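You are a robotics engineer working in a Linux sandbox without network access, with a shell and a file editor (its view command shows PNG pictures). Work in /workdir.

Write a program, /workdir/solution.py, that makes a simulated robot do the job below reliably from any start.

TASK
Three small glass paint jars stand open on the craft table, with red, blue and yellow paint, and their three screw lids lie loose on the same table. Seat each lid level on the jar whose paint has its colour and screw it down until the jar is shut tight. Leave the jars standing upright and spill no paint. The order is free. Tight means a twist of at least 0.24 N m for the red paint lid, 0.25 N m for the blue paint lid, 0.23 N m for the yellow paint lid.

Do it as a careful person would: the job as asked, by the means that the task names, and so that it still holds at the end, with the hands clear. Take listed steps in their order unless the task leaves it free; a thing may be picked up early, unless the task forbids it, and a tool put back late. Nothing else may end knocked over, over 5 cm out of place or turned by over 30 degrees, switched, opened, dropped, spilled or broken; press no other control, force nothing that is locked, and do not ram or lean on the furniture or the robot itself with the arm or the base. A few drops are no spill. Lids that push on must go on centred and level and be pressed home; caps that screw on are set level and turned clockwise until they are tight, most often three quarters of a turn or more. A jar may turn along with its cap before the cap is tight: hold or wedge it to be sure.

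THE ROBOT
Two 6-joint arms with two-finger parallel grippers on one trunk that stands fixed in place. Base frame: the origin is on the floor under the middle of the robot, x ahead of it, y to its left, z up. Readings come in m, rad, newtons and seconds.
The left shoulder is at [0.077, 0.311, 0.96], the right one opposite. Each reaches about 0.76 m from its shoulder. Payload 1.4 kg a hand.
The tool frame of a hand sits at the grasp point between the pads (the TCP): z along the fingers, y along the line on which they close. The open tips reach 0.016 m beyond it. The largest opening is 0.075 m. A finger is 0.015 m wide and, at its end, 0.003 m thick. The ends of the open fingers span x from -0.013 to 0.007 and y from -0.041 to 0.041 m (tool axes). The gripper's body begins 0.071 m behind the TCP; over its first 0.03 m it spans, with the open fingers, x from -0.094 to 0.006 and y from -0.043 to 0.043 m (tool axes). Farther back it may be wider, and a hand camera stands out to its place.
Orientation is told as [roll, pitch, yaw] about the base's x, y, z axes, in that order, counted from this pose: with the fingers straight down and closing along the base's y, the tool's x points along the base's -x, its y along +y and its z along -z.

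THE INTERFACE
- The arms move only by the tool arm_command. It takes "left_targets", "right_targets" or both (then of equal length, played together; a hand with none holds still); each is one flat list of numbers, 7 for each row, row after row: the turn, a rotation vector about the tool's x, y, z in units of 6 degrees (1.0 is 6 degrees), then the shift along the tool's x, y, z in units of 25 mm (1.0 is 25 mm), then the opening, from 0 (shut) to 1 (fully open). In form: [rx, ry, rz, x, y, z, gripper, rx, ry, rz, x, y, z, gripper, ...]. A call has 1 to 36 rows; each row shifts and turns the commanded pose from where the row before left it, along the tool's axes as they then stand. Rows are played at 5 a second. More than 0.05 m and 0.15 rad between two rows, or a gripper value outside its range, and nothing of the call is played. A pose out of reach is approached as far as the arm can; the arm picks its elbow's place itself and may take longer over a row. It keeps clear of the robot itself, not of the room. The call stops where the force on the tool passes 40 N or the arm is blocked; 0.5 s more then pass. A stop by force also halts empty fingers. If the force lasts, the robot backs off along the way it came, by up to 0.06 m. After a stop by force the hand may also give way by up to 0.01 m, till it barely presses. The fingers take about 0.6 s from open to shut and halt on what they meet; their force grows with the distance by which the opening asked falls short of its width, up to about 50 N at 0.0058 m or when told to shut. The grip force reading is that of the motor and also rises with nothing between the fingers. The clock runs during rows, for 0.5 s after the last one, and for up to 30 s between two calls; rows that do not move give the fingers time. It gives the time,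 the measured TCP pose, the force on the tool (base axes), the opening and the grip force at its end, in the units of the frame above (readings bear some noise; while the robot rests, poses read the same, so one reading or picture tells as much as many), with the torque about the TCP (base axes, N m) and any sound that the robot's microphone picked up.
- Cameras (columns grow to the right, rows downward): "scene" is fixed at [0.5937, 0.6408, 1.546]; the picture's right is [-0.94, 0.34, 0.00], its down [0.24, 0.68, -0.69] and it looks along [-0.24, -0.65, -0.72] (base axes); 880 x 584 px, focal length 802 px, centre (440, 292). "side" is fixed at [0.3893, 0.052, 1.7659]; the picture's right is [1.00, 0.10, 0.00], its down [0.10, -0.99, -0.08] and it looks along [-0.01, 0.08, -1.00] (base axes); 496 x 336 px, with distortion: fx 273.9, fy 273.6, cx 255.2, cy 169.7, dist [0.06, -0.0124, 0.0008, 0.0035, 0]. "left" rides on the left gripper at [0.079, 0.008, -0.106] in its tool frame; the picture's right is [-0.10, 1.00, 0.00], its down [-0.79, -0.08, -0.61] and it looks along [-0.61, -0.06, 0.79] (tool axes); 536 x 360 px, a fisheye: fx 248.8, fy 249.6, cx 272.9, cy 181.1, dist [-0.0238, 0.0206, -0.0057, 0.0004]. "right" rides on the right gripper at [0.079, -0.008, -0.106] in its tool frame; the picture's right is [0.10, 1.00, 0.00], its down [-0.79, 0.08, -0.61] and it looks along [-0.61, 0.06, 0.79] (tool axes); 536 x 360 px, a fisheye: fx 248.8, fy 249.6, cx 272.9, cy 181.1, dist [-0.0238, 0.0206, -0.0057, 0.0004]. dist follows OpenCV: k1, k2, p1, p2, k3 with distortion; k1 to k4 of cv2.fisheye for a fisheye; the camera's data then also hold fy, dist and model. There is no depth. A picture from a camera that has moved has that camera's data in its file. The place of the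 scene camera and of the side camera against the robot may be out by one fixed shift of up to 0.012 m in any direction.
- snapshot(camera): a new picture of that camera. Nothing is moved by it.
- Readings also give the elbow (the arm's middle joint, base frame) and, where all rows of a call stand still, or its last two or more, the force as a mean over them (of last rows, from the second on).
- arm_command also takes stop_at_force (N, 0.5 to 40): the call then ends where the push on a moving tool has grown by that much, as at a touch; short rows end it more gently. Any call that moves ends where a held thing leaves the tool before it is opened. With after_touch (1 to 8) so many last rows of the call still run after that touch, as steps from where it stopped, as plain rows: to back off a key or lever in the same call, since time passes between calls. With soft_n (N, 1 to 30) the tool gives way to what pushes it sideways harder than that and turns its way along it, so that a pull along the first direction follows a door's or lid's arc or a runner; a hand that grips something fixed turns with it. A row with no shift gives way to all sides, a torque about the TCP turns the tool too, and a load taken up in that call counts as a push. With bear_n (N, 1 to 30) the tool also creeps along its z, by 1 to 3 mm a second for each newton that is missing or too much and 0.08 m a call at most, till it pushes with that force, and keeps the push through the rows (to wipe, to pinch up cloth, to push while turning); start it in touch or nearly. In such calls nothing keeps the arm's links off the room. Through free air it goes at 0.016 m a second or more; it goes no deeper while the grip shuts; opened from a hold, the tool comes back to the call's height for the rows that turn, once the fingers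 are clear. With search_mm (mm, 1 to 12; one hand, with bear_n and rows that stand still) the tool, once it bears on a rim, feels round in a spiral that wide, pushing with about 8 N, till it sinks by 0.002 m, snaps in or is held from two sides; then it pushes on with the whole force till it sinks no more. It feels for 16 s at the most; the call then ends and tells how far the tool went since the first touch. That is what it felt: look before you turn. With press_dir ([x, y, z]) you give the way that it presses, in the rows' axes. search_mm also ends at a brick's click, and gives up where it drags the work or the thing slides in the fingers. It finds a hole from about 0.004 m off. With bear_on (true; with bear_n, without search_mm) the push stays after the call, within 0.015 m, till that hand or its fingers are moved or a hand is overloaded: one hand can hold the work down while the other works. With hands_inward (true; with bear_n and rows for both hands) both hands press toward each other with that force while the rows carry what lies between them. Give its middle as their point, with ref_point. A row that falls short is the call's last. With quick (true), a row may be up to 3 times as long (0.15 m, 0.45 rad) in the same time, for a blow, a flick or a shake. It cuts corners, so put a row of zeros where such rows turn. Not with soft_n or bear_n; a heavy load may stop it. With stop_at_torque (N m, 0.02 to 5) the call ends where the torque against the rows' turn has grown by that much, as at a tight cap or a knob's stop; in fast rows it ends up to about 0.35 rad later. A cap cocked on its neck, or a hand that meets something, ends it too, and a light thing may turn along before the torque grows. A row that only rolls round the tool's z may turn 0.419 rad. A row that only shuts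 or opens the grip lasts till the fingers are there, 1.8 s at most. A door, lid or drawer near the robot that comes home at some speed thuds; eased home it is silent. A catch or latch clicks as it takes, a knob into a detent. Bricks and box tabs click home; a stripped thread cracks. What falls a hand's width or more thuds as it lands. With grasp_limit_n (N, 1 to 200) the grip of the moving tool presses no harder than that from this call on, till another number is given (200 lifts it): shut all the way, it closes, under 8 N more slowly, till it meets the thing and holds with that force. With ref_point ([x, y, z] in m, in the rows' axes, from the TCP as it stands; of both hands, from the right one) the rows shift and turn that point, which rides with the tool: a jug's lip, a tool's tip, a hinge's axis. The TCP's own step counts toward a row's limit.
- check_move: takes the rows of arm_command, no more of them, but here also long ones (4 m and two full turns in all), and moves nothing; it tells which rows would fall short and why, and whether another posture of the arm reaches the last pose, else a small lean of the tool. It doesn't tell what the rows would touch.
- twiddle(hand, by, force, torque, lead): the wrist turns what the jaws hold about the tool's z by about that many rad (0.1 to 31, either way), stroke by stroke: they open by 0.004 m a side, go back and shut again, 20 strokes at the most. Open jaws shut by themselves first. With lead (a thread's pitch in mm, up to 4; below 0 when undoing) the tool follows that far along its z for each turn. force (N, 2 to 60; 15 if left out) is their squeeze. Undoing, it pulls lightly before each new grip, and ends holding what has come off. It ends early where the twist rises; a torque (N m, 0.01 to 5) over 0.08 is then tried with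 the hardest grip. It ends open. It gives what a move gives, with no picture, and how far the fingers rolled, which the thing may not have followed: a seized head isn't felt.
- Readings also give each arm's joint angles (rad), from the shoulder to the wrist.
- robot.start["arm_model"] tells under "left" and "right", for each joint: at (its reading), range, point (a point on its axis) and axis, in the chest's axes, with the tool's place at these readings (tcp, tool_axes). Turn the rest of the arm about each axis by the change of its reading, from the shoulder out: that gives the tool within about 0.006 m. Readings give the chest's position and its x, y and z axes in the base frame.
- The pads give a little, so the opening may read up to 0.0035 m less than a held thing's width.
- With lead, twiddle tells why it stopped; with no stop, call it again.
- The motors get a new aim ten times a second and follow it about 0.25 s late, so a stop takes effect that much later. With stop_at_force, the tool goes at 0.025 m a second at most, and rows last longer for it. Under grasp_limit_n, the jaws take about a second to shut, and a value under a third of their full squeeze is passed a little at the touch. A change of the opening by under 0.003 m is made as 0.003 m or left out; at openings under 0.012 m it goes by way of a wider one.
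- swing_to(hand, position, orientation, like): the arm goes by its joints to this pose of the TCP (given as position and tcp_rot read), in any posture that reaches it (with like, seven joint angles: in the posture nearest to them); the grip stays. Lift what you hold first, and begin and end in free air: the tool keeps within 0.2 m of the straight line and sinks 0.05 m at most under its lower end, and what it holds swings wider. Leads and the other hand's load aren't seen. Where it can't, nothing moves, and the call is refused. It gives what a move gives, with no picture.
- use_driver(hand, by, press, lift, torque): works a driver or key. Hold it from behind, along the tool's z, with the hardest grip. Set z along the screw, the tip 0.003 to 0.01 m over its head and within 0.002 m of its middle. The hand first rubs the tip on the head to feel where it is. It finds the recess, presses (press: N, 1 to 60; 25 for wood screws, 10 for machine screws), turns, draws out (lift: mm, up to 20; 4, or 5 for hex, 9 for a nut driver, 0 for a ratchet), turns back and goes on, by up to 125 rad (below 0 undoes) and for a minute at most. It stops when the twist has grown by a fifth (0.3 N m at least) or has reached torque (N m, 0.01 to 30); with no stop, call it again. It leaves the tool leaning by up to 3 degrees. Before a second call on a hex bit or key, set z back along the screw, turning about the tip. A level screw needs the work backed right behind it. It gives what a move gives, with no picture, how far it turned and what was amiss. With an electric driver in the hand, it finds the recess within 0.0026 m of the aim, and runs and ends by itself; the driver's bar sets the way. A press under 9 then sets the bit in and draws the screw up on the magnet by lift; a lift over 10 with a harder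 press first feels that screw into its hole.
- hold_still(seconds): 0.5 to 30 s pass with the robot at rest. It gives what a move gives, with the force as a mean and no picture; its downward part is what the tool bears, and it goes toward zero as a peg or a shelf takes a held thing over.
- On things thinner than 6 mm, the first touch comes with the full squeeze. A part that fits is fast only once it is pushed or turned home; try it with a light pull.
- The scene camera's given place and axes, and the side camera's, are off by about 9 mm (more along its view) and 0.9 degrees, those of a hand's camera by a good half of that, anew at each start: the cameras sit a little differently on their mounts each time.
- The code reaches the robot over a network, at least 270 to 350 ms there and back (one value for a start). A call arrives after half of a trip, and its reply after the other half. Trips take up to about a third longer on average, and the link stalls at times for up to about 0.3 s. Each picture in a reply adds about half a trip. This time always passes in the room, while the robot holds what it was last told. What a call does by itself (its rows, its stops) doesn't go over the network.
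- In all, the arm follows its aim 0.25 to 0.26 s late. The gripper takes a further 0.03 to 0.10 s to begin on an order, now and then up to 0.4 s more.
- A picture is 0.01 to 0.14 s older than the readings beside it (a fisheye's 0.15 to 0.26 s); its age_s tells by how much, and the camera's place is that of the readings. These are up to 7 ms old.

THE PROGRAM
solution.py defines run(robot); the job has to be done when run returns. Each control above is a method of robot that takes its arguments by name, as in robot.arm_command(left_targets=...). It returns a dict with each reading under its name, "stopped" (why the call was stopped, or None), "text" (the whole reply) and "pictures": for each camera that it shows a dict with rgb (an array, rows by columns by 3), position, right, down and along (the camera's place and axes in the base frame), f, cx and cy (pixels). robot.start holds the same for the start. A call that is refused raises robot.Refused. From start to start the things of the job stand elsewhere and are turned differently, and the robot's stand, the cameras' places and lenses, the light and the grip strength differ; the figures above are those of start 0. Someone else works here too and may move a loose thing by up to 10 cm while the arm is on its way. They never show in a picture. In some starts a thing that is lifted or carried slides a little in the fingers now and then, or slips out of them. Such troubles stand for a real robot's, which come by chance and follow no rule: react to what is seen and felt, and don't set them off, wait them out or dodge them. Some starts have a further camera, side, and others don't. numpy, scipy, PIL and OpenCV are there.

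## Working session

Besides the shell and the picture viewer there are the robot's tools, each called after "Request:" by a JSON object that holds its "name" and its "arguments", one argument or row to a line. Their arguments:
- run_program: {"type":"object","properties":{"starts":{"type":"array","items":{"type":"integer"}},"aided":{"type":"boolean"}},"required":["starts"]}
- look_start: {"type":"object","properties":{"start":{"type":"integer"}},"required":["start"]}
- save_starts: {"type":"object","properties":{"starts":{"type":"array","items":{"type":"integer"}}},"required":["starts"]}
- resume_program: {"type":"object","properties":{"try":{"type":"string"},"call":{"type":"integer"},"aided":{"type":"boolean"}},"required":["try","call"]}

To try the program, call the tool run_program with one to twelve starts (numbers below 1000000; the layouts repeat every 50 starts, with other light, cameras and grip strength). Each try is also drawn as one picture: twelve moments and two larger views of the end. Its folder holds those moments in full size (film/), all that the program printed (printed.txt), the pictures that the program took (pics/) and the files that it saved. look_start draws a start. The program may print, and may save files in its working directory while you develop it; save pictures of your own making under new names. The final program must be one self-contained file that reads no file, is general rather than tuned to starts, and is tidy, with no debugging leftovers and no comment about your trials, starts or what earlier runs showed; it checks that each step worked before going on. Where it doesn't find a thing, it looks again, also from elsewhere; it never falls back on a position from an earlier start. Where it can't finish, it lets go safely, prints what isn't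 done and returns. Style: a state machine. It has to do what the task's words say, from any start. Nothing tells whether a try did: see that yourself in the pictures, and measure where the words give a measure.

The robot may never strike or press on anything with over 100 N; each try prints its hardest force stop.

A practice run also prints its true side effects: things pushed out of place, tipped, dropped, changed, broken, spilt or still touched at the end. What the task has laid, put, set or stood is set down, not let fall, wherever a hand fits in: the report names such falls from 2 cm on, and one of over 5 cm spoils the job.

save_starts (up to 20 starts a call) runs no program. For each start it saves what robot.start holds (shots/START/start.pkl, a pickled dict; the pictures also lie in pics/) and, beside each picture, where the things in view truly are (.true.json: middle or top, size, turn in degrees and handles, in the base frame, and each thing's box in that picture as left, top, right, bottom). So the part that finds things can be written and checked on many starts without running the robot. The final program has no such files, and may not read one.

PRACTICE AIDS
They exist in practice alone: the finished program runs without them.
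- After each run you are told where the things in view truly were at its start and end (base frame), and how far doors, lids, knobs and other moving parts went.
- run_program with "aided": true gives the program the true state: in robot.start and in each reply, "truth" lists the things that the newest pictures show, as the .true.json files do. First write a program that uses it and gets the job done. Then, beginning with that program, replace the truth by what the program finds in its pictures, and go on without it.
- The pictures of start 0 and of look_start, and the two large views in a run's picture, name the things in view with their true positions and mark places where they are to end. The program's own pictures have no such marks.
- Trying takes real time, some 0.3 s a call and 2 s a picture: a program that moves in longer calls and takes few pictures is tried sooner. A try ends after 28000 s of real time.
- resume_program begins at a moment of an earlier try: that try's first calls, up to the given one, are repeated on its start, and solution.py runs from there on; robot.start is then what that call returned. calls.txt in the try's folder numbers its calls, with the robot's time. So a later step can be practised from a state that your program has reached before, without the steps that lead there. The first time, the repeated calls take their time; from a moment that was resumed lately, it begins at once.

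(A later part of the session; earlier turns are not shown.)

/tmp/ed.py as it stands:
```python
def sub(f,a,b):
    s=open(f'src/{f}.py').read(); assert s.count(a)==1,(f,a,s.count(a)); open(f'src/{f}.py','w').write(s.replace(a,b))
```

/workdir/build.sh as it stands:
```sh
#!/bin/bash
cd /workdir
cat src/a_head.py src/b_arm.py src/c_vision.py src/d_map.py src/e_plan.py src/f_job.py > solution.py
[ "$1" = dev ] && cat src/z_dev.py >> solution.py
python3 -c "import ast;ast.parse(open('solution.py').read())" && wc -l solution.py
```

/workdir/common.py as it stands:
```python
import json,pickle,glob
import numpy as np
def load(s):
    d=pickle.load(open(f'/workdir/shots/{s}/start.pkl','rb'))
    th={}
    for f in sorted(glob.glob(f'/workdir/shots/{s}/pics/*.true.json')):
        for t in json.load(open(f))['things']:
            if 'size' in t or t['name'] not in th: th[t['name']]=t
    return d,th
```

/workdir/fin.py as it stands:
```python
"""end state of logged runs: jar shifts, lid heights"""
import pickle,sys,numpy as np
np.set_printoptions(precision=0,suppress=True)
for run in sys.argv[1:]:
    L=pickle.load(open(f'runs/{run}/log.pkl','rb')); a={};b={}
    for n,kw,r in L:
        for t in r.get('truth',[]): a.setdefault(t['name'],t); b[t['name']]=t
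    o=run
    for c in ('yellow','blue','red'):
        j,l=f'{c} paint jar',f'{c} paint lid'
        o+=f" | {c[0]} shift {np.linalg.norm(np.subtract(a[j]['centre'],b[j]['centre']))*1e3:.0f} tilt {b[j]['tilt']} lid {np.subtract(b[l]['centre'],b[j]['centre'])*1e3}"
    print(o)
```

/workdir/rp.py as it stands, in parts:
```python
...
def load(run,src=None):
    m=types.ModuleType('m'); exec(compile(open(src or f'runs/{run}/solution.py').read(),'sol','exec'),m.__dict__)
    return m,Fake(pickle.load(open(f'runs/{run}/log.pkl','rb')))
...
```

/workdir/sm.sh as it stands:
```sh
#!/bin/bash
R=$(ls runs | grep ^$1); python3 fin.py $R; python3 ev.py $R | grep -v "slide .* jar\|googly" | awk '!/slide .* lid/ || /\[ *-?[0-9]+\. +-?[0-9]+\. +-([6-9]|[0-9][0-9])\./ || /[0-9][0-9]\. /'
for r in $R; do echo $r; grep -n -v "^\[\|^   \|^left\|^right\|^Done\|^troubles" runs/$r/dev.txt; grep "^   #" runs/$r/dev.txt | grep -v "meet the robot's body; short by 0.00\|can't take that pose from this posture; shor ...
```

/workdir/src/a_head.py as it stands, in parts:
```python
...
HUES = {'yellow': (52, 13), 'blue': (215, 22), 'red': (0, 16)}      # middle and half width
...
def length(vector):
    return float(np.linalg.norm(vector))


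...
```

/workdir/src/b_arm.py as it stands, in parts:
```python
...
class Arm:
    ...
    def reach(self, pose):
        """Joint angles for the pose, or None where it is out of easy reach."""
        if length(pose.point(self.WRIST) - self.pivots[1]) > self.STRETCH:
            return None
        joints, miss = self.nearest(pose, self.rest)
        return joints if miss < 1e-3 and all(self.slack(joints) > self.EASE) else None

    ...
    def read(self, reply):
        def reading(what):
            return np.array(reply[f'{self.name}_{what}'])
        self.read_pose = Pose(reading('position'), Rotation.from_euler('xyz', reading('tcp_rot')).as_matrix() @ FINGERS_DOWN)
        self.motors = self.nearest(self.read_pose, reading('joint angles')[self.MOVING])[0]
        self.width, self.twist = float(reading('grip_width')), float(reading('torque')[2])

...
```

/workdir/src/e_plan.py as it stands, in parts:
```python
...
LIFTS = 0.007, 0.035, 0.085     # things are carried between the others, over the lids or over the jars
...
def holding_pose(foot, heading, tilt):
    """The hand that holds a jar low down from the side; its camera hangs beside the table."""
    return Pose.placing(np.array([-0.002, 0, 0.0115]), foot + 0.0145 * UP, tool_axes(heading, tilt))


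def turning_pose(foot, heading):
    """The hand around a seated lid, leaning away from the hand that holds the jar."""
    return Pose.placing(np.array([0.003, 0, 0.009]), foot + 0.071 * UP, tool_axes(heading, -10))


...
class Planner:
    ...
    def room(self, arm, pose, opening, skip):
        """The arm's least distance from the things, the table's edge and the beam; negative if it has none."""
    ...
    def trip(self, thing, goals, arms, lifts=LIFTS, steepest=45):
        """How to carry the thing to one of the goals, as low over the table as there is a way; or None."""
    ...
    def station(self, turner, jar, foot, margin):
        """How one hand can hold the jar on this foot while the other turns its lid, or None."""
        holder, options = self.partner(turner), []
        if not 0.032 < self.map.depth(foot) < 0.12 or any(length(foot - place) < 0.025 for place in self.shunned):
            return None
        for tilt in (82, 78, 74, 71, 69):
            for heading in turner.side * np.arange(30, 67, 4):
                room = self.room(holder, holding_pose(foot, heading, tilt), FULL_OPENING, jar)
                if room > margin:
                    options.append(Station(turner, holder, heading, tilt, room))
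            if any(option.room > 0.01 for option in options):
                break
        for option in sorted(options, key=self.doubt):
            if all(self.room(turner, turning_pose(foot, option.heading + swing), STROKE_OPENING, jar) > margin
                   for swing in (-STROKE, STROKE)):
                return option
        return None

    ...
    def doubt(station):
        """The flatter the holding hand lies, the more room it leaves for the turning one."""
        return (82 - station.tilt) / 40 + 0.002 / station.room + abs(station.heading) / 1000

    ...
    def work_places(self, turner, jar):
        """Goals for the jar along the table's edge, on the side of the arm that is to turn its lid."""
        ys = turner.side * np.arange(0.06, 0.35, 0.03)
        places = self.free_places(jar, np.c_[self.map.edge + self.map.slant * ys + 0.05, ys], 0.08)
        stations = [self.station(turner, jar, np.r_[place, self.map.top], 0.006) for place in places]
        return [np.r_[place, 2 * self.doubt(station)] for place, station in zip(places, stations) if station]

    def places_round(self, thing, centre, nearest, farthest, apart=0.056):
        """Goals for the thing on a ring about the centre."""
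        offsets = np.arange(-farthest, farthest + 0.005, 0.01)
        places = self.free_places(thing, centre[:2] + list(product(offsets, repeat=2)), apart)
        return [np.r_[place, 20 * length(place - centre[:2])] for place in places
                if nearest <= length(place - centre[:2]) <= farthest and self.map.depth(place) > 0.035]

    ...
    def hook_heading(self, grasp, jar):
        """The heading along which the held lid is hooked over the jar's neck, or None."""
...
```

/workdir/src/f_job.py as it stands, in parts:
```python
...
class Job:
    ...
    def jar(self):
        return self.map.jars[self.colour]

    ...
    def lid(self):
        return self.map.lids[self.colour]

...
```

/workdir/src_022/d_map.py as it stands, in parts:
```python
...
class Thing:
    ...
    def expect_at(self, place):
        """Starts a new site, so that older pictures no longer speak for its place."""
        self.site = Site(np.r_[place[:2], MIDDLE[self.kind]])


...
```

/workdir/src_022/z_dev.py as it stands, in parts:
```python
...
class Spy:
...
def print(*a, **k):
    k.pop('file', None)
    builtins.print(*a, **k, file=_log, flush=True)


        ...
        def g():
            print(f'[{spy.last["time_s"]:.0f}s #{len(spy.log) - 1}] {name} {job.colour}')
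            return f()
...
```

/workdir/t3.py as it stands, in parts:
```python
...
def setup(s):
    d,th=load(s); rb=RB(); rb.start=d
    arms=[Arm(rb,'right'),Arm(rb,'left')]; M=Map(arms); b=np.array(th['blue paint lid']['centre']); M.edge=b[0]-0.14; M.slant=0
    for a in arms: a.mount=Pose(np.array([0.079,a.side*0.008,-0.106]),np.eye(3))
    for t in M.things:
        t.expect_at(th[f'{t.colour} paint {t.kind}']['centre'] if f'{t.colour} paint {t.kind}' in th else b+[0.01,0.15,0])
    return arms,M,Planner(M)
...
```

```bash
cd /workdir && cat > q7b.py <<'E'
exec(open('t3.py').read().split("if __name__")[0])
arms,M,P=setup(22); H,T=arms
for t in M.things: t.site=None
M.edge=0.27
for tilt in (78,74,71,69):
  for depth in (0.04,0.05,0.06,0.07,0.08):
    o=f'tilt {tilt} depth {depth}:'
    for y in (0.09,0.12,0.18,0.24,0.30,0.34):
        foot=np.array([0.27+depth,y,0.76]); best=(-1,0)
        for hd in range(30,76,2):
            r=P.room(H,holding_pose(foot,hd,tilt),0.075,None)
            if r>best[0] and all(T.reach(turning_pose(foot,hd+s)) is not None for s in(-26,26)): best=(r,hd)
        o+=f'  y{y} {best[0]*1e3:5.0f}@{best[1]}'
    print(o)
E
python3 q7b.py
```

```text
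tilt 78 depth 0.04:  y0.09   -32@30  y0.12   -31@30  y0.18   -12@62  y0.24    -8@62  y0.3    -4@62  y0.34    -2@62
tilt 78 depth 0.05:  y0.09   -32@30  y0.12   -32@30  y0.18   -11@58  y0.24    -7@58  y0.3    -4@58  y0.34    -2@58
tilt 78 depth 0.06:  y0.09   -33@30  y0.12   -29@42  y0.18   -14@52  y0.24   -10@52  y0.3    -6@52  y0.34    -4@52
tilt 78 depth 0.07:  y0.09   -31@32  y0.12   -21@44  y0.18   -12@48  y0.24    -8@48  y0.3    -5@48  y0.34    -3@48
tilt 78 depth 0.08:  y0.09   -27@32  y0.12   -15@44  y0.18   -10@44  y0.24    -6@44  y0.3    -3@44  y0.34    -1@44
tilt 74 depth 0.04:  y0.09   -15@30  y0.12    -3@62  y0.18     1@62  y0.24     4@62  y0.3     5@60  y0.34     7@60
tilt 74 depth 0.05:  y0.09   -15@48  y0.12    -3@58  y0.18     1@58  y0.24     3@58  y0.3     6@56  y0.34     8@56
tilt 74 depth 0.06:  y0.09    -4@54  y0.12    -2@54  y0.18     2@54  y0.24     4@52  y0.3     7@52  y0.34     7@52
tilt 74 depth 0.07:  y0.09    -3@50  y0.12    -0@50  y0.18     2@48  y0.24     5@48  y0.3     6@46  y0.34     8@46
tilt 74 depth 0.08:  y0.09    -3@44  y0.12    -1@44  y0.18     3@44  y0.24     6@42  y0.3     7@40  y0.34     9@40
tilt 71 depth 0.04:  y0.09     1@58  y0.12     5@60  y0.18     9@60  y0.24    10@58  y0.3    13@58  y0.34    14@58
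tilt 71 depth 0.05:  y0.09     4@58  y0.12     6@56  y0.18     9@56  y0.24    11@54  y0.3    14@54  y0.34    14@52
tilt 71 depth 0.06:  y0.09     5@52  y0.12     7@52  y0.18     9@50  y0.24    12@50  y0.3    14@48  y0.34    16@48
tilt 71 depth 0.07:  y0.09     7@48  y0.12     7@46  y0.18    11@46  y0.24    13@44  y0.3    15@44  y0.34    16@42
tilt 71 depth 0.08:  y0.09     7@42  y0.12     9@42  y0.18    12@40  y0.24    14@38  y0.3    17@36  y0.34    18@36
tilt 69 depth 0.04:  y0.09     9@58  y0.12    11@58  y0.18    14@58  y0.24    15@56  y0.3    18@56  y0.34    20@56
tilt 69 depth 0.05:  y0.09    10@54  y0.12    12@54  y0.18    14@54  y0.24    17@52  y0.3    19@52  y0.34    20@50
tilt 69 depth 0.06:  y0.09    11@50  y0.12    13@50  y0.18    15@48  y0.24    18@48  y0.3    20@46  y0.34    22@46
tilt 69 depth 0.07:  y0.09    12@46  y0.12    14@44  y0.18    16@42  y0.24    20@42  y0.3    22@40  y0.34    23@40
tilt 69 depth 0.08:  y0.09    14@40  y0.12    15@38  y0.18    18@36  y0.24    21@34  y0.3    24@34  y0.34    25@32
```

```bash
cd /workdir && cat > /tmp/p2.py <<'E'
exec(open('/tmp/ed.py').read())
sub('e_plan','np.arange(30, 67, 4)','np.arange(30, 63, 2)')
sub('e_plan','return (82 - station.tilt) / 40 + 0.002 / station.room + abs(station.heading) / 1000','return ((82 - station.tilt) / 16) ** 2 + (0.004 / station.room) ** 2 + abs(station.heading) / 1000')
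sub('e_plan','self.map.slant * ys + 0.05, ys]','self.map.slant * ys + 0.055, ys]')
E
python3 /tmp/p2.py && ./build.sh dev && cat > t4.py <<'E'
exec(open('t3.py').read().split("if __name__")[0])
from collections import Counter
off=float(sys.argv[1]); C=Counter(); tm=[]
for s in map(int,sys.argv[2:]):
    arms,M,P=setup(s)
    for a in arms: a.error[3]+=np.radians(off)
    for c in HUES:
        t0=time.time(); jar,lid=M.jars[c],M.lids[c]; home=M.foot(jar); t=None
        for turner in sorted(arms,key=lambda a:length(M.foot(lid)-a.pivots[0])):
            W,here=P.work_places(turner,jar),P.station(turner,jar,home,0.008)
            if here and all(2*P.doubt(here)<g[2]+0.15 for g in W): t='here'; break
            t=P.trip(jar,W,arms,LIFTS[:1])
            if t: jar.expect_at(t.path[-1]); break
        if not t: print(s,c,'NO TRIP'); continue
        f=M.foot(jar); st=P.station(turner,jar,f,0.003); C[(round(M.edge,2),st.tilt,int(st.room*1e3)//3*3)]+=1
        t=P.trip(lid,P.places_round(lid,f,0.06,0.12),[turner],steepest=21)
        if not t: print(s,c,'NO LID')
        elif P.hook_heading(t.grasp,jar) is None: print(s,c,'NO HOOK')
        lid.on_table=False; jar.kind='capped'
        if length(f-home)>0.02:
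            t=P.trip(jar,P.places_round(jar,home,0,0.03),arms,LIFTS[:1])
            if t: jar.expect_at(t.path[-1])
            else: print(s,c,'NO BACK')
        tm.append(time.time()-t0)
print(off,sorted(C.items()),np.mean(tm))
E
(python3 t4.py 3.5 $(seq 0 39) > /tmp/t3a.txt & python3 t4.py -3.5 $(seq 0 39) > /tmp/t3b.txt; wait; cat /tmp/t3a.txt /tmp/t3b.txt | sed 's/np.float64//g')
```

```text
1568 solution.py
3.5 [(((0.27), 71, 6), 3), (((0.27), 71, 9), 1), (((0.27), 71, 12), 23), (((0.32), 71, 21), 1), (((0.32), 74, 18), 1), (((0.32), 78, 12), 13), (((0.32), 78, 15), 1), (((0.32), 82, 9), 3), (((0.32), 82, 12), 47), (((0.37), 78, 27), 1), (((0.37), 82, 24), 15), (((0.37), 82, 27), 9), (((0.37), 82, 30), 2)] 2.838008975982666
-3.5 [(((0.27), 71, 6), 3), (((0.27), 71, 9), 1), (((0.27), 71, 12), 23), (((0.32), 74, 15), 1), (((0.32), 78, 9), 4), (((0.32), 78, 12), 27), (((0.32), 78, 15), 1), (((0.32), 82, 9), 3), (((0.32), 82, 12), 30), (((0.37), 82, 27), 25), (((0.37), 82, 30), 2)] 2.7649156610171
```

Request:
{"name": "run_program", "arguments": {
  "starts": [13,15,16,22,6,23,24,25,26,27,28,29],
  "aided": true
}}

```text
start 13: the program ran to its end; ended at 665 s after 339 calls; force stops 0; side effects: none; picture: runs/023_start13/film.png
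truly, at the start (base frame, m): red paint jar middle [0.551, 0.154, 0.794], turned -93.0 degrees; blue paint jar middle [0.574, -0.028, 0.794], turned 129.0 degrees; yellow paint jar middle [0.391, -0.156, 0.794], turned -135.0 degrees; blue paint lid middle [0.46, 0.02, 0.767], turned -90.0 degrees; yellow paint lid middle [0.51, -0.21, 0.767], turned -90.0 degrees; red paint lid middle [0.47, 0.17, 0.767], turned -90.0 degrees
truly, at the end (base frame, m): red paint jar middle [0.553, 0.155, 0.794], turned -93.0 degrees; blue paint jar middle [0.568, -0.019, 0.794], turned 152.0 degrees; yellow paint jar middle [0.394, -0.158, 0.794], turned -136.0 degrees; yellow paint lid middle [0.394, -0.158, 0.824], turned 12.0 degrees; red paint lid middle [0.553, 0.155, 0.824], turned 2.0 degrees
truly, parts that move: stapler top turns from -9 (shut) to -140 (open) degrees: -8.9 at the start, -8.9 to -8.9 on the way, -8.9 at the end; staple magazine turns from -7 (shut) to 2 (open) degrees: -6.6 at the start, -6.6 to -6.6 on the way, -6.6 at the end
tight 3 troubles {}

start 15: the program ran to its end; ended at 589 s after 310 calls; force stops 0; side effects: none; picture: runs/023_start15/film.png
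truly, at the start (base frame, m): red paint jar middle [0.462, 0.094, 0.794], turned -14.0 degrees; blue paint jar middle [0.614, 0.056, 0.794], turned 23.0 degrees; yellow paint jar middle [0.439, -0.146, 0.794], turned -26.0 degrees; red paint lid middle [0.52, 0.17, 0.767], turned -90.0 degrees; blue paint lid middle [0.51, 0.02, 0.767], turned -90.0 degrees; yellow paint lid middle [0.56, -0.21, 0.767], turned -90.0 degrees
truly, at the end (base frame, m): red paint jar middle [0.429, 0.092, 0.794], turned -18.0 degrees; blue paint jar middle [0.617, 0.067, 0.794], turned 24.0 degrees; yellow paint jar middle [0.422, -0.172, 0.794], turned -29.0 degrees; yellow paint lid middle [0.422, -0.172, 0.824], turned 8.0 degrees; red paint lid middle [0.429, 0.092, 0.824], turned -43.0 degrees
truly, parts that move: stapler top turns from -9 (shut) to -140 (open) degrees: -8.9 at the start, -8.9 to -8.9 on the way, -8.9 at the end
tight 3 troubles {}

start 16: the program ran to its end; ended at 682 s after 338 calls; force stops 0; side effects: none; picture: runs/023_start16/film.png
truly, at the start (base frame, m): red paint jar middle [0.513, 0.186, 0.794], turned -179.0 degrees; blue paint jar middle [0.491, 0.009, 0.794], turned -155.0 degrees; yellow paint jar middle [0.383, -0.147, 0.794], turned 139.0 degrees; yellow paint lid middle [0.46, -0.21, 0.767], turned -90.0 degrees; blue paint lid middle [0.41, 0.02, 0.767], turned -90.0 degrees; red paint lid middle [0.42, 0.17, 0.767], turned -90.0 degrees; small paper ring middle [0.691, -0.067, 0.781], its own corners [[0.697, -0.095, 0.762], [0.684, -0.093, 0.76], [0.689, -0.039, 0.76], [0.702, -0.04, 0.762]], 34% lying open
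truly, at the end (base frame, m): red paint jar middle [0.516, 0.186, 0.794], turned 180.0 degrees; blue paint jar middle [0.483, 0.022, 0.794], turned -155.0 degrees; yellow paint jar middle [0.387, -0.148, 0.794], turned 138.0 degrees; yellow paint lid middle [0.387, -0.148, 0.824], turned -1.0 degrees; paper beak middle [0.585, -0.465, 0.761], its own corners [[0.574, -0.451, 0.761], [0.581, -0.482, 0.761], [0.596, -0.479, 0.761], [0.589, -0.448, 0.761]], 100% lying open; red paint lid middle [0.516, 0.186, 0.824], turned 4.0 degrees; paper tail middle [0.59, -0.55, 0.761], its own corners [[0.581, -0.521, 0.761], [0.577, -0.569, 0.762], [0.583, -0.572, 0.762], [0.618, -0.538, 0.761]], 100% lying open
truly, parts that move: stapler top turns from -9 (shut) to -140 (open) degrees: -8.9 at the start, -8.9 to -8.9 on the way, -8.9 at the end
tight 3 troubles {}

start 22: the program ran to its end; ended at 691 s after 357 calls; force stops 0; side effects: none; picture: runs/023_start22/film.png
truly, at the start (base frame, m): red paint jar middle [0.455, 0.14, 0.794], turned -87.0 degrees; blue paint jar middle [0.514, 0.044, 0.794], turned -143.0 degrees; yellow paint jar middle [0.333, -0.017, 0.794], turned -4.0 degrees; red paint lid middle [0.42, 0.22, 0.767], turned -90.0 degrees; blue paint lid middle [0.41, 0.07, 0.767], turned -90.0 degrees; yellow paint lid middle [0.46, -0.16, 0.767], turned -90.0 degrees
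truly, at the end (base frame, m): red paint jar middle [0.456, 0.152, 0.794], turned -86.0 degrees; blue paint jar middle [0.502, 0.046, 0.794], turned -144.0 degrees; yellow paint jar middle [0.335, -0.019, 0.794], turned -5.0 degrees; red paint lid middle [0.456, 0.152, 0.824], turned -38.0 degrees; paper beak middle [0.585, -0.415, 0.761], its own corners [[0.574, -0.401, 0.761], [0.581, -0.432, 0.761], [0.596, -0.429, 0.761], [0.589, -0.398, 0.761]], 100% lying open; paper tail middle [0.59, -0.5, 0.761], its own corners [[0.581, -0.471, 0.761], [0.577, -0.519, 0.762], [0.583, -0.522, 0.762], [0.618, -0.488, 0.761]], 100% lying open
truly, parts that move: stapler top turns from -9 (shut) to -140 (open) degrees: -8.9 at the start, -8.9 to -8.9 on the way, -8.9 at the end; staple magazine turns from -7 (shut) to 2 (open) degrees: -6.6 at the start, -6.6 to -6.6 on the way, -6.6 at the end
tight 3 troubles {}

start 6: the program ran to its end; ended at 681 s after 338 calls; force stops 0; side effects: none; picture: runs/023_start6/film.png
truly, at the start (base frame, m): red paint jar middle [0.52, 0.217, 0.794], turned 82.0 degrees; blue paint jar middle [0.485, -0.051, 0.794], turned 57.0 degrees; yellow paint jar middle [0.319, -0.07, 0.794], turned 165.0 degrees; red paint lid middle [0.42, 0.22, 0.767], turned -90.0 degrees; blue paint lid middle [0.41, 0.07, 0.767], turned -90.0 degrees; yellow paint lid middle [0.46, -0.16, 0.767], turned -90.0 degrees
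truly, at the end (base frame, m): red paint jar middle [0.516, 0.218, 0.794], turned 66.0 degrees; blue paint jar middle [0.486, -0.038, 0.794], turned 67.0 degrees; yellow paint jar middle [0.32, -0.072, 0.794], turned 164.0 degrees; red paint lid middle [0.516, 0.218, 0.824], turned -14.0 degrees; yellow paint lid middle [0.32, -0.072, 0.824], turned 22.0 degrees; paper beak middle [0.585, -0.415, 0.761], its own corners [[0.574, -0.401, 0.761], [0.581, -0.432, 0.761], [0.596, -0.429, 0.761], [0.589, -0.398, 0.761]], 100% lying open; paper tail middle [0.59, -0.5, 0.761], its own corners [[0.581, -0.471, 0.761], [0.577, -0.519, 0.762], [0.583, -0.522, 0.762], [0.618, -0.488, 0.761]], 100% lying open
truly, parts that move: stapler top turns from -9 (shut) to -140 (open) degrees: -8.9 at the start, -8.9 to -8.9 on the way, -8.9 at the end; staple magazine turns from -7 (shut) to 2 (open) degrees: -6.6 at the start, -6.6 to -6.6 on the way, -6.6 at the end
tight 3 troubles {}

start 23: the program ran to its end; ended at 648 s after 340 calls; force stops 0; side effects: none; picture: runs/023_start23/film.png
truly, at the start (base frame, m): red paint jar middle [0.623, 0.175, 0.794], turned 162.0 degrees; blue paint jar middle [0.611, -0.033, 0.794], turned -16.0 degrees; yellow paint jar middle [0.391, -0.092, 0.794], turned 179.0 degrees; blue paint lid middle [0.51, 0.02, 0.767], turned -90.0 degrees; yellow paint lid middle [0.56, -0.21, 0.767], turned -90.0 degrees
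truly, at the end (base frame, m): red paint jar middle [0.617, 0.175, 0.794], turned 175.0 degrees; blue paint jar middle [0.617, -0.031, 0.794], turned 4.0 degrees; yellow paint jar middle [0.412, -0.098, 0.794], turned 177.0 degrees; yellow paint lid middle [0.412, -0.098, 0.824], turned 17.0 degrees
truly, parts that move: stapler top turns from -9 (shut) to -140 (open) degrees: -8.9 at the start, -8.9 to -8.9 on the way, -8.9 at the end
tight 3 troubles {'red': 1}

start 24: the program ran to its end; ended at 666 s after 335 calls; force stops 0; side effects: none; picture: runs/023_start24/film.png
truly, at the start (base frame, m): red paint jar middle [0.57, 0.03, 0.794], turned -69.0 degrees; blue paint jar middle [0.528, -0.086, 0.794], turned -178.0 degrees; yellow paint jar middle [0.415, -0.199, 0.794], turned -56.0 degrees; yellow paint lid middle [0.51, -0.21, 0.767], turned -90.0 degrees; blue paint lid middle [0.46, 0.02, 0.767], turned -90.0 degrees; red paint lid middle [0.47, 0.17, 0.767], turned -90.0 degrees
truly, at the end (base frame, m): red paint jar middle [0.572, 0.027, 0.794], turned -70.0 degrees; blue paint jar middle [0.527, -0.084, 0.794], turned -175.0 degrees; yellow paint jar middle [0.415, -0.203, 0.794], turned -58.0 degrees; yellow paint lid middle [0.415, -0.203, 0.824], turned 4.0 degrees
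truly, parts that move: stapler top turns from -9 (shut) to -140 (open) degrees: -8.9 at the start, -8.9 to -8.9 on the way, -8.9 at the end; staple magazine turns from -7 (shut) to 2 (open) degrees: -6.6 at the start, -6.6 to -6.6 on the way, -6.6 at the end
tight 3 troubles {}

start 25: the program ran to its end; ended at 637 s after 317 calls; force stops 0; side effects: none; picture: runs/023_start25/film.png
truly, at the start (base frame, m): red paint jar middle [0.568, 0.063, 0.794], turned -164.0 degrees; blue paint jar middle [0.547, -0.118, 0.794], turned 117.0 degrees; yellow paint jar middle [0.392, -0.203, 0.794], turned 144.0 degrees; blue paint lid middle [0.46, -0.03, 0.767], turned -90.0 degrees; yellow paint lid middle [0.51, -0.26, 0.767], turned -90.0 degrees; red paint lid middle [0.47, 0.12, 0.767], turned -90.0 degrees
truly, at the end (base frame, m): red paint jar middle [0.571, 0.075, 0.794], turned -160.0 degrees; blue paint jar middle [0.54, -0.116, 0.794], turned 117.0 degrees; yellow paint jar middle [0.392, -0.205, 0.794], turned 143.0 degrees; yellow paint lid middle [0.392, -0.205, 0.824], turned 15.0 degrees
truly, parts that move: stapler top turns from -9 (shut) to -140 (open) degrees: -8.9 at the start, -8.9 to -8.9 on the way, -8.9 at the end; staple magazine turns from -7 (shut) to 2 (open) degrees: -6.6 at the start, -6.6 to -6.6 on the way, -6.6 at the end
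tight 3 troubles {}

start 26: the program ran to its end; ended at 651 s after 330 calls; force stops 0; side effects: none; picture: runs/023_start26/film.png
truly, at the start (base frame, m): red paint jar middle [0.518, 0.101, 0.794], turned -83.0 degrees; blue paint jar middle [0.611, -0.07, 0.794], turned -80.0 degrees; yellow paint jar middle [0.517, -0.12, 0.794], turned -142.0 degrees; red paint lid middle [0.52, 0.17, 0.767], turned -90.0 degrees; blue paint lid middle [0.51, 0.02, 0.767], turned -90.0 degrees; yellow paint lid middle [0.56, -0.21, 0.767], turned -90.0 degrees
truly, at the end (base frame, m): red paint jar middle [0.511, 0.096, 0.794], turned -85.0 degrees; blue paint jar middle [0.614, -0.063, 0.794], turned -55.0 degrees; yellow paint jar middle [0.519, -0.126, 0.794], turned -144.0 degrees; red paint lid middle [0.511, 0.096, 0.824], turned -10.0 degrees; yellow paint lid middle [0.519, -0.126, 0.824], turned 9.0 degrees
truly, parts that move: stapler top turns from -9 (shut) to -140 (open) degrees: -8.9 at the start, -8.9 to -8.9 on the way, -8.9 at the end
tight 3 troubles {}

start 27: the program ran to its end; ended at 655 s after 330 calls; force stops 0; side effects: none; picture: runs/023_start27/film.png
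truly, at the start (base frame, m): red paint jar middle [0.561, 0.161, 0.794], turned 123.0 degrees; blue paint jar middle [0.476, -0.169, 0.794], turned 175.0 degrees; yellow paint jar middle [0.413, -0.252, 0.794], turned -72.0 degrees; blue paint lid middle [0.46, -0.03, 0.767], turned -90.0 degrees; yellow paint lid middle [0.51, -0.26, 0.767], turned -90.0 degrees; red paint lid middle [0.47, 0.12, 0.767], turned -90.0 degrees
truly, at the end (base frame, m): red paint jar middle [0.563, 0.163, 0.794], turned 122.0 degrees; blue paint jar middle [0.477, -0.168, 0.794], turned 175.0 degrees; yellow paint jar middle [0.413, -0.251, 0.794], turned -72.0 degrees; yellow paint lid middle [0.413, -0.251, 0.824], turned 35.0 degrees; blue paint lid middle [0.477, -0.168, 0.824], turned -14.0 degrees; red paint lid middle [0.563, 0.163, 0.824], turned 7.0 degrees
truly, parts that move: stapler top turns from -9 (shut) to -140 (open) degrees: -8.9 at the start, -8.9 to -8.9 on the way, -8.9 at the end; staple magazine turns from -7 (shut) to 2 (open) degrees: -6.6 at the start, -6.6 to -6.6 on the way, -6.6 at the end; pupil of eye two turns from 0 (shut) to 360 (open) degrees: 0 at the start, 0 to 0 on the way, 0 at the end
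tight 3 troubles {}

start 28: the program ran to its end; ended at 703 s after 346 calls; force stops 0; side effects: none; picture: runs/023_start28/film.png
truly, at the start (base frame, m): red paint jar middle [0.593, 0.154, 0.794], turned -112.0 degrees; blue paint jar middle [0.598, 0.043, 0.794], turned 13.0 degrees; yellow paint jar middle [0.428, 0.06, 0.794], turned -161.0 degrees; blue paint lid middle [0.51, 0.07, 0.767], turned -90.0 degrees; yellow paint lid middle [0.56, -0.16, 0.767], turned -90.0 degrees; red paint lid middle [0.52, 0.22, 0.767], turned -90.0 degrees
truly, at the end (base frame, m): red paint jar middle [0.588, 0.156, 0.794], turned -126.0 degrees; blue paint jar middle [0.59, 0.043, 0.794], turned 12.0 degrees; yellow paint jar middle [0.431, 0.049, 0.794], turned -178.0 degrees; yellow paint lid middle [0.431, 0.049, 0.824], turned 22.0 degrees; red paint lid middle [0.588, 0.156, 0.824], turned -17.0 degrees
truly, parts that move: pupil of eye two turns from 0 (shut) to 360 (open) degrees: 0 at the start, 0 to 0 on the way, 0 at the end
tight 3 troubles {'red': 1}

start 29: the program ran to its end; ended at 672 s after 329 calls; force stops 0; side effects: none; picture: runs/023_start29/film.png
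truly, at the start (base frame, m): red paint jar middle [0.508, 0.138, 0.794], turned 89.0 degrees; blue paint jar middle [0.473, -0.063, 0.794], turned 33.0 degrees; yellow paint jar middle [0.408, -0.138, 0.794], turned 91.0 degrees; yellow paint lid middle [0.46, -0.21, 0.767], turned -90.0 degrees; blue paint lid middle [0.41, 0.02, 0.767], turned -90.0 degrees; red paint lid middle [0.42, 0.17, 0.767], turned -90.0 degrees; paper beak middle [0.585, -0.465, 0.761], its own corners [[0.574, -0.451, 0.761], [0.581, -0.482, 0.761], [0.596, -0.479, 0.761], [0.589, -0.448, 0.761]], 100% lying open; small paper ring middle [0.691, -0.067, 0.781], its own corners [[0.697, -0.095, 0.762], [0.684, -0.093, 0.76], [0.689, -0.039, 0.76], [0.702, -0.04, 0.762]], 34% lying open; glue bottle middle [0.736, -0.199, 0.772], turned -107.0 degrees
truly, at the end (base frame, m): red paint jar middle [0.507, 0.136, 0.794], turned 84.0 degrees; blue paint jar middle [0.465, -0.074, 0.794], turned 33.0 degrees; yellow paint jar middle [0.408, -0.146, 0.794], turned 90.0 degrees; yellow paint lid middle [0.408, -0.146, 0.824], turned 11.0 degrees; red paint lid middle [0.507, 0.136, 0.824], turned -1.0 degrees; paper beak middle [0.585, -0.465, 0.761], its own corners [[0.574, -0.451, 0.761], [0.581, -0.482, 0.761], [0.596, -0.479, 0.761], [0.589, -0.448, 0.761]], 100% lying open; paper tail middle [0.59, -0.55, 0.761], its own corners [[0.581, -0.521, 0.761], [0.577, -0.569, 0.762], [0.583, -0.572, 0.762], [0.618, -0.538, 0.761]], 100% lying open
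truly, parts that move: stapler top turns from -9 (shut) to -140 (open) degrees: -8.9 at the start, -8.9 to -8.9 on the way, -8.9 at the end; staple magazine turns from -7 (shut) to 2 (open) degrees: -6.6 at the start, -6.6 to -6.6 on the way, -6.6 at the end
tight 3 troubles {}
```

```bash
cd /workdir && ./sm.sh 023
```

```text
023_start13 | y shift 4 tilt 0 lid [ 0.  0. 30.] | b shift 11 tilt 0 lid [ 0.  0. 30.] | r shift 2 tilt 0 lid [ 0.  0. 30.]
023_start15 | y shift 31 tilt 0 lid [ 0.  0. 30.] | b shift 11 tilt 0 lid [ 0.  0. 30.] | r shift 33 tilt 0 lid [ 0.  0. 30.]
023_start16 | y shift 4 tilt 0 lid [ 0.  0. 30.] | b shift 15 tilt 0 lid [ 0.  0. 30.] | r shift 3 tilt 0 lid [ 0.  0. 30.]
023_start22 | y shift 3 tilt 0 lid [ 0.  0. 30.] | b shift 12 tilt 0 lid [ 0.  0. 30.] | r shift 12 tilt 0 lid [ 0.  0. 30.]
023_start23 | y shift 22 tilt 0 lid [ 0.  0. 30.] | b shift 6 tilt 0 lid [ 0.  0. 30.] | r shift 6 tilt 0 lid [ 0.  0. 30.]
023_start24 | y shift 4 tilt 0 lid [ 0.  0. 30.] | b shift 2 tilt 0 lid [ 0.  0. 30.] | r shift 4 tilt 0 lid [ 0. -1. 30.]
023_start25 | y shift 2 tilt 0 lid [ 0.  0. 30.] | b shift 7 tilt 0 lid [ 0.  0. 30.] | r shift 12 tilt 0 lid [ 0.  0. 30.]
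023_start26 | y shift 6 tilt 0 lid [ 0.  0. 30.] | b shift 8 tilt 0 lid [ 0.  0. 30.] | r shift 9 tilt 0 lid [ 0.  0. 30.]
023_start27 | y shift 1 tilt 0 lid [ 0.  0. 30.] | b shift 1 tilt 0 lid [ 0.  0. 30.] | r shift 3 tilt 0 lid [ 0.  0. 30.]
023_start28 | y shift 11 tilt 0 lid [ 0.  0. 30.] | b shift 8 tilt 0 lid [ 0.  0. 30.] | r shift 5 tilt 0 lid [ 0.  0. 30.]
023_start29 | y shift 8 tilt 0 lid [ 0.  0. 30.] | b shift 14 tilt 0 lid [ 0.  0. 30.] | r shift 2 tilt 0 lid [ 0.  0. 30.]
023_start6 | y shift 2 tilt 0 lid [ 0.  0. 30.] | b shift 13 tilt 0 lid [ 1.  0. 30.] | r shift 4 tilt 0 lid [ 0.  0. 30.]
== 023_start13
  #258 slide red paint lid [-4. -1. -6.] w0.0426 z0.874 t22
== 023_start15
== 023_start16
  #43 slide yellow paint lid [-3. -2. -7.] w0.0424 z0.874 t22
== 023_start22
== 023_start23
== 023_start24

== 023_start25
== 023_start26
== 023_start27
== 023_start28
== 023_start29
== 023_start6
023_start13
023_start15
023_start16
023_start22
023_start23
59:move_jar: the red jar is no longer where it was
023_start24
023_start25
023_start26
023_start27
023_start28
82:move_jar: the red jar is not in the fingers
023_start29
023_start6
```

```bash
cd /workdir && sed -n 52,66p runs/023_start23/dev.txt | cut -c1-260; sed -n 76,92p runs/023_start28/dev.txt | cut -c1-260; cat > q10.py <<'E'
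import pickle,glob,numpy as np
o=[]
for run in sorted(glob.glob('runs/0*')):
    try: L=pickle.load(open(f'{run}/log.pkl','rb'))
    except Exception: continue
    a={};b={}
    for n,kw,r in L:
        if isinstance(r,dict):
            for t in r.get('truth',[]): a.setdefault(t['name'],t); b[t['name']]=t
    for c in ('yellow','blue','red'):
        j=f'{c} paint jar'
        if j in a and 'yaw' in a[j]:
            d=(b[j]['yaw']-a[j]['yaw']+180)%360-180; s=np.linalg.norm(np.subtract(a[j]['centre'],b[j]['centre']))*1e3
            if abs(d)>28 or s>45: o.append((run[5:],c,int(d),int(s)))
print(o)
E
python3 q10.py; ls runs/023_start28; cat runs/023_start28/printed.txt
```

```text
[403s #215] return_jar blue
[403s #215] move_jar blue
   look#218 l top 760.4 edge 374 | bc [-2.4 19.1  0.5] m0.07 v1.0 s0.98 | Tjar [433.  92. 794.] y6.0 t0 | Tlid [433.  92. 824.] y-13.0 t0
   look#230 l top 760.4 edge 374 | bc [ 0.3 28.4  0.4] m0.06 v1.0 s0.98 | Tjar [617. -31. 794.] y4.0 t0 | Tlid [617. -31. 824.] y-15.0 t0
[437s #230] bring_jar red
[437s #230] move_jar red
   look#232 l top 760.4 edge 374 | rl  | rj [-6.4 29.7  0.1] m0.09 v1.0 s1.01 | Tjar [623. 175. 794.] y162.0 t0 | Tlid [520. 170. 767.] y-90.0 t0
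move_jar: the red jar is no longer where it was
[444s #232] recover red
[447s #234] bring_jar red
[447s #234] move_jar red
   look#236 l top 760.4 edge 374 | rl  | rj [-8.  27.8 -0.2] m0.09 v1.0 s0.99 | Tjar [623. 175. 794.] y162.0 t0 | Tlid [520. 170. 767.] y-90.0 t0
   look#248 l top 760.3 edge 374 | rl [-3.3 21.8 -0.1] m0.07 v1.0 s0.98 | rj [-6.4 18.9  0. ] m0.10 v1.0 s1.00 | Tjar [432. 251. 794.] y168.0 t0 | Tlid [520. 170. 767.] y-90.0 t0
[470s #248] fetch_lid red
   look#250 l top 760.2 edge 374 | rl [-3.9 21.3  0. ] m0.05 v1.0 s1.00 | rj  | Tjar [432. 251. 794.] y168.0 t0 | Tlid [520. 170. 767.] y-90.0 t0
   stroke#314 turned 284 [0.52] True (-4.0, 1, 0.824) (-113.0, 1)
[633s #314] release_jar red
   look#319 r top 757.0 edge 361 | rc [-10.7   2.9  -4.4] m0.10 v0.8 s0.95 | Tjar [429. 203. 794.] y-113.0 t0 | Tlid [429. 203. 824.] y-4.0 t0
[643s #319] return_jar red
[643s #319] move_jar red
   look#322 l top 757.3 edge 361 | rc [-14.2   5.4  -1.7] m0.04 v1.0 s0.97 | Tjar [429. 203. 794.] y-113.0 t0 | Tlid [429. 203. 824.] y-4.0 t0
move_jar: the red jar is not in the fingers
[666s #327] recover red
[670s #330] search red
   look#332 l top 757.3 edge 361 | rc [-11.2   4.5  -2.9] m0.06 v1.0 s1.05 | Tjar [458. 198. 794.] y-117.0 t0 | Tlid [458. 198. 824.] y-8.0 t0
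[673s #332] return_jar red
[673s #332] move_jar red
   look#334 l top 757.3 edge 360 | rc [-10.7   6.9  -2.6] m0.04 v1.0 s1.00 | Tjar [458. 198. 794.] y-117.0 t0 | Tlid [458. 198. 824.] y-8.0 t0
   look#345 l top 757.3 edge 360 | rc [-11.8   6.2  -2.7] m0.05 v1.0 s1.01 | Tjar [588. 156. 794.] y-126.0 t0 | Tlid [588. 156. 824.] y-17.0 t0
[697s #345] finish red
Done: the yellow jar is shut tight.
Done: the blue jar is shut tight.
calls.txt
dev.txt
film
film.png
log.pkl
pics
printed.txt
solution.py
tight 3 troubles {'red': 1}Traceback (most recent call last):
  File "/workdir/q10.py", line 7, in <module>
    for n,kw,r in L:
        ^^^^^^
ValueError: not enough values to unpack (expected 3, got 2)
```

```bash
cd /workdir && sed -i 's/    a={};b={}/    if len(L[0])!=3: continue\n    a={};b={}/' q10.py && python3 q10.py
```

```text
[('017_start10', 'blue', -4, 214), ('017_start12', 'yellow', 5, 166), ('017_start12', 'red', -3, 122), ('017_start2', 'yellow', -37, 235), ('019_start10', 'blue', -24, 289), ('019_start11', 'yellow', 0, 71), ('019_start11', 'blue', 16, 199), ('019_start11', 'red', 25, 165), ('019_start2', 'blue', 23, 263), ('019_start2', 'red', -6, 120), ('019_start4', 'blue', 38, 290), ('019_start4', 'red', 20, 250), ('019_start5', 'red', 22, 236)]
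```

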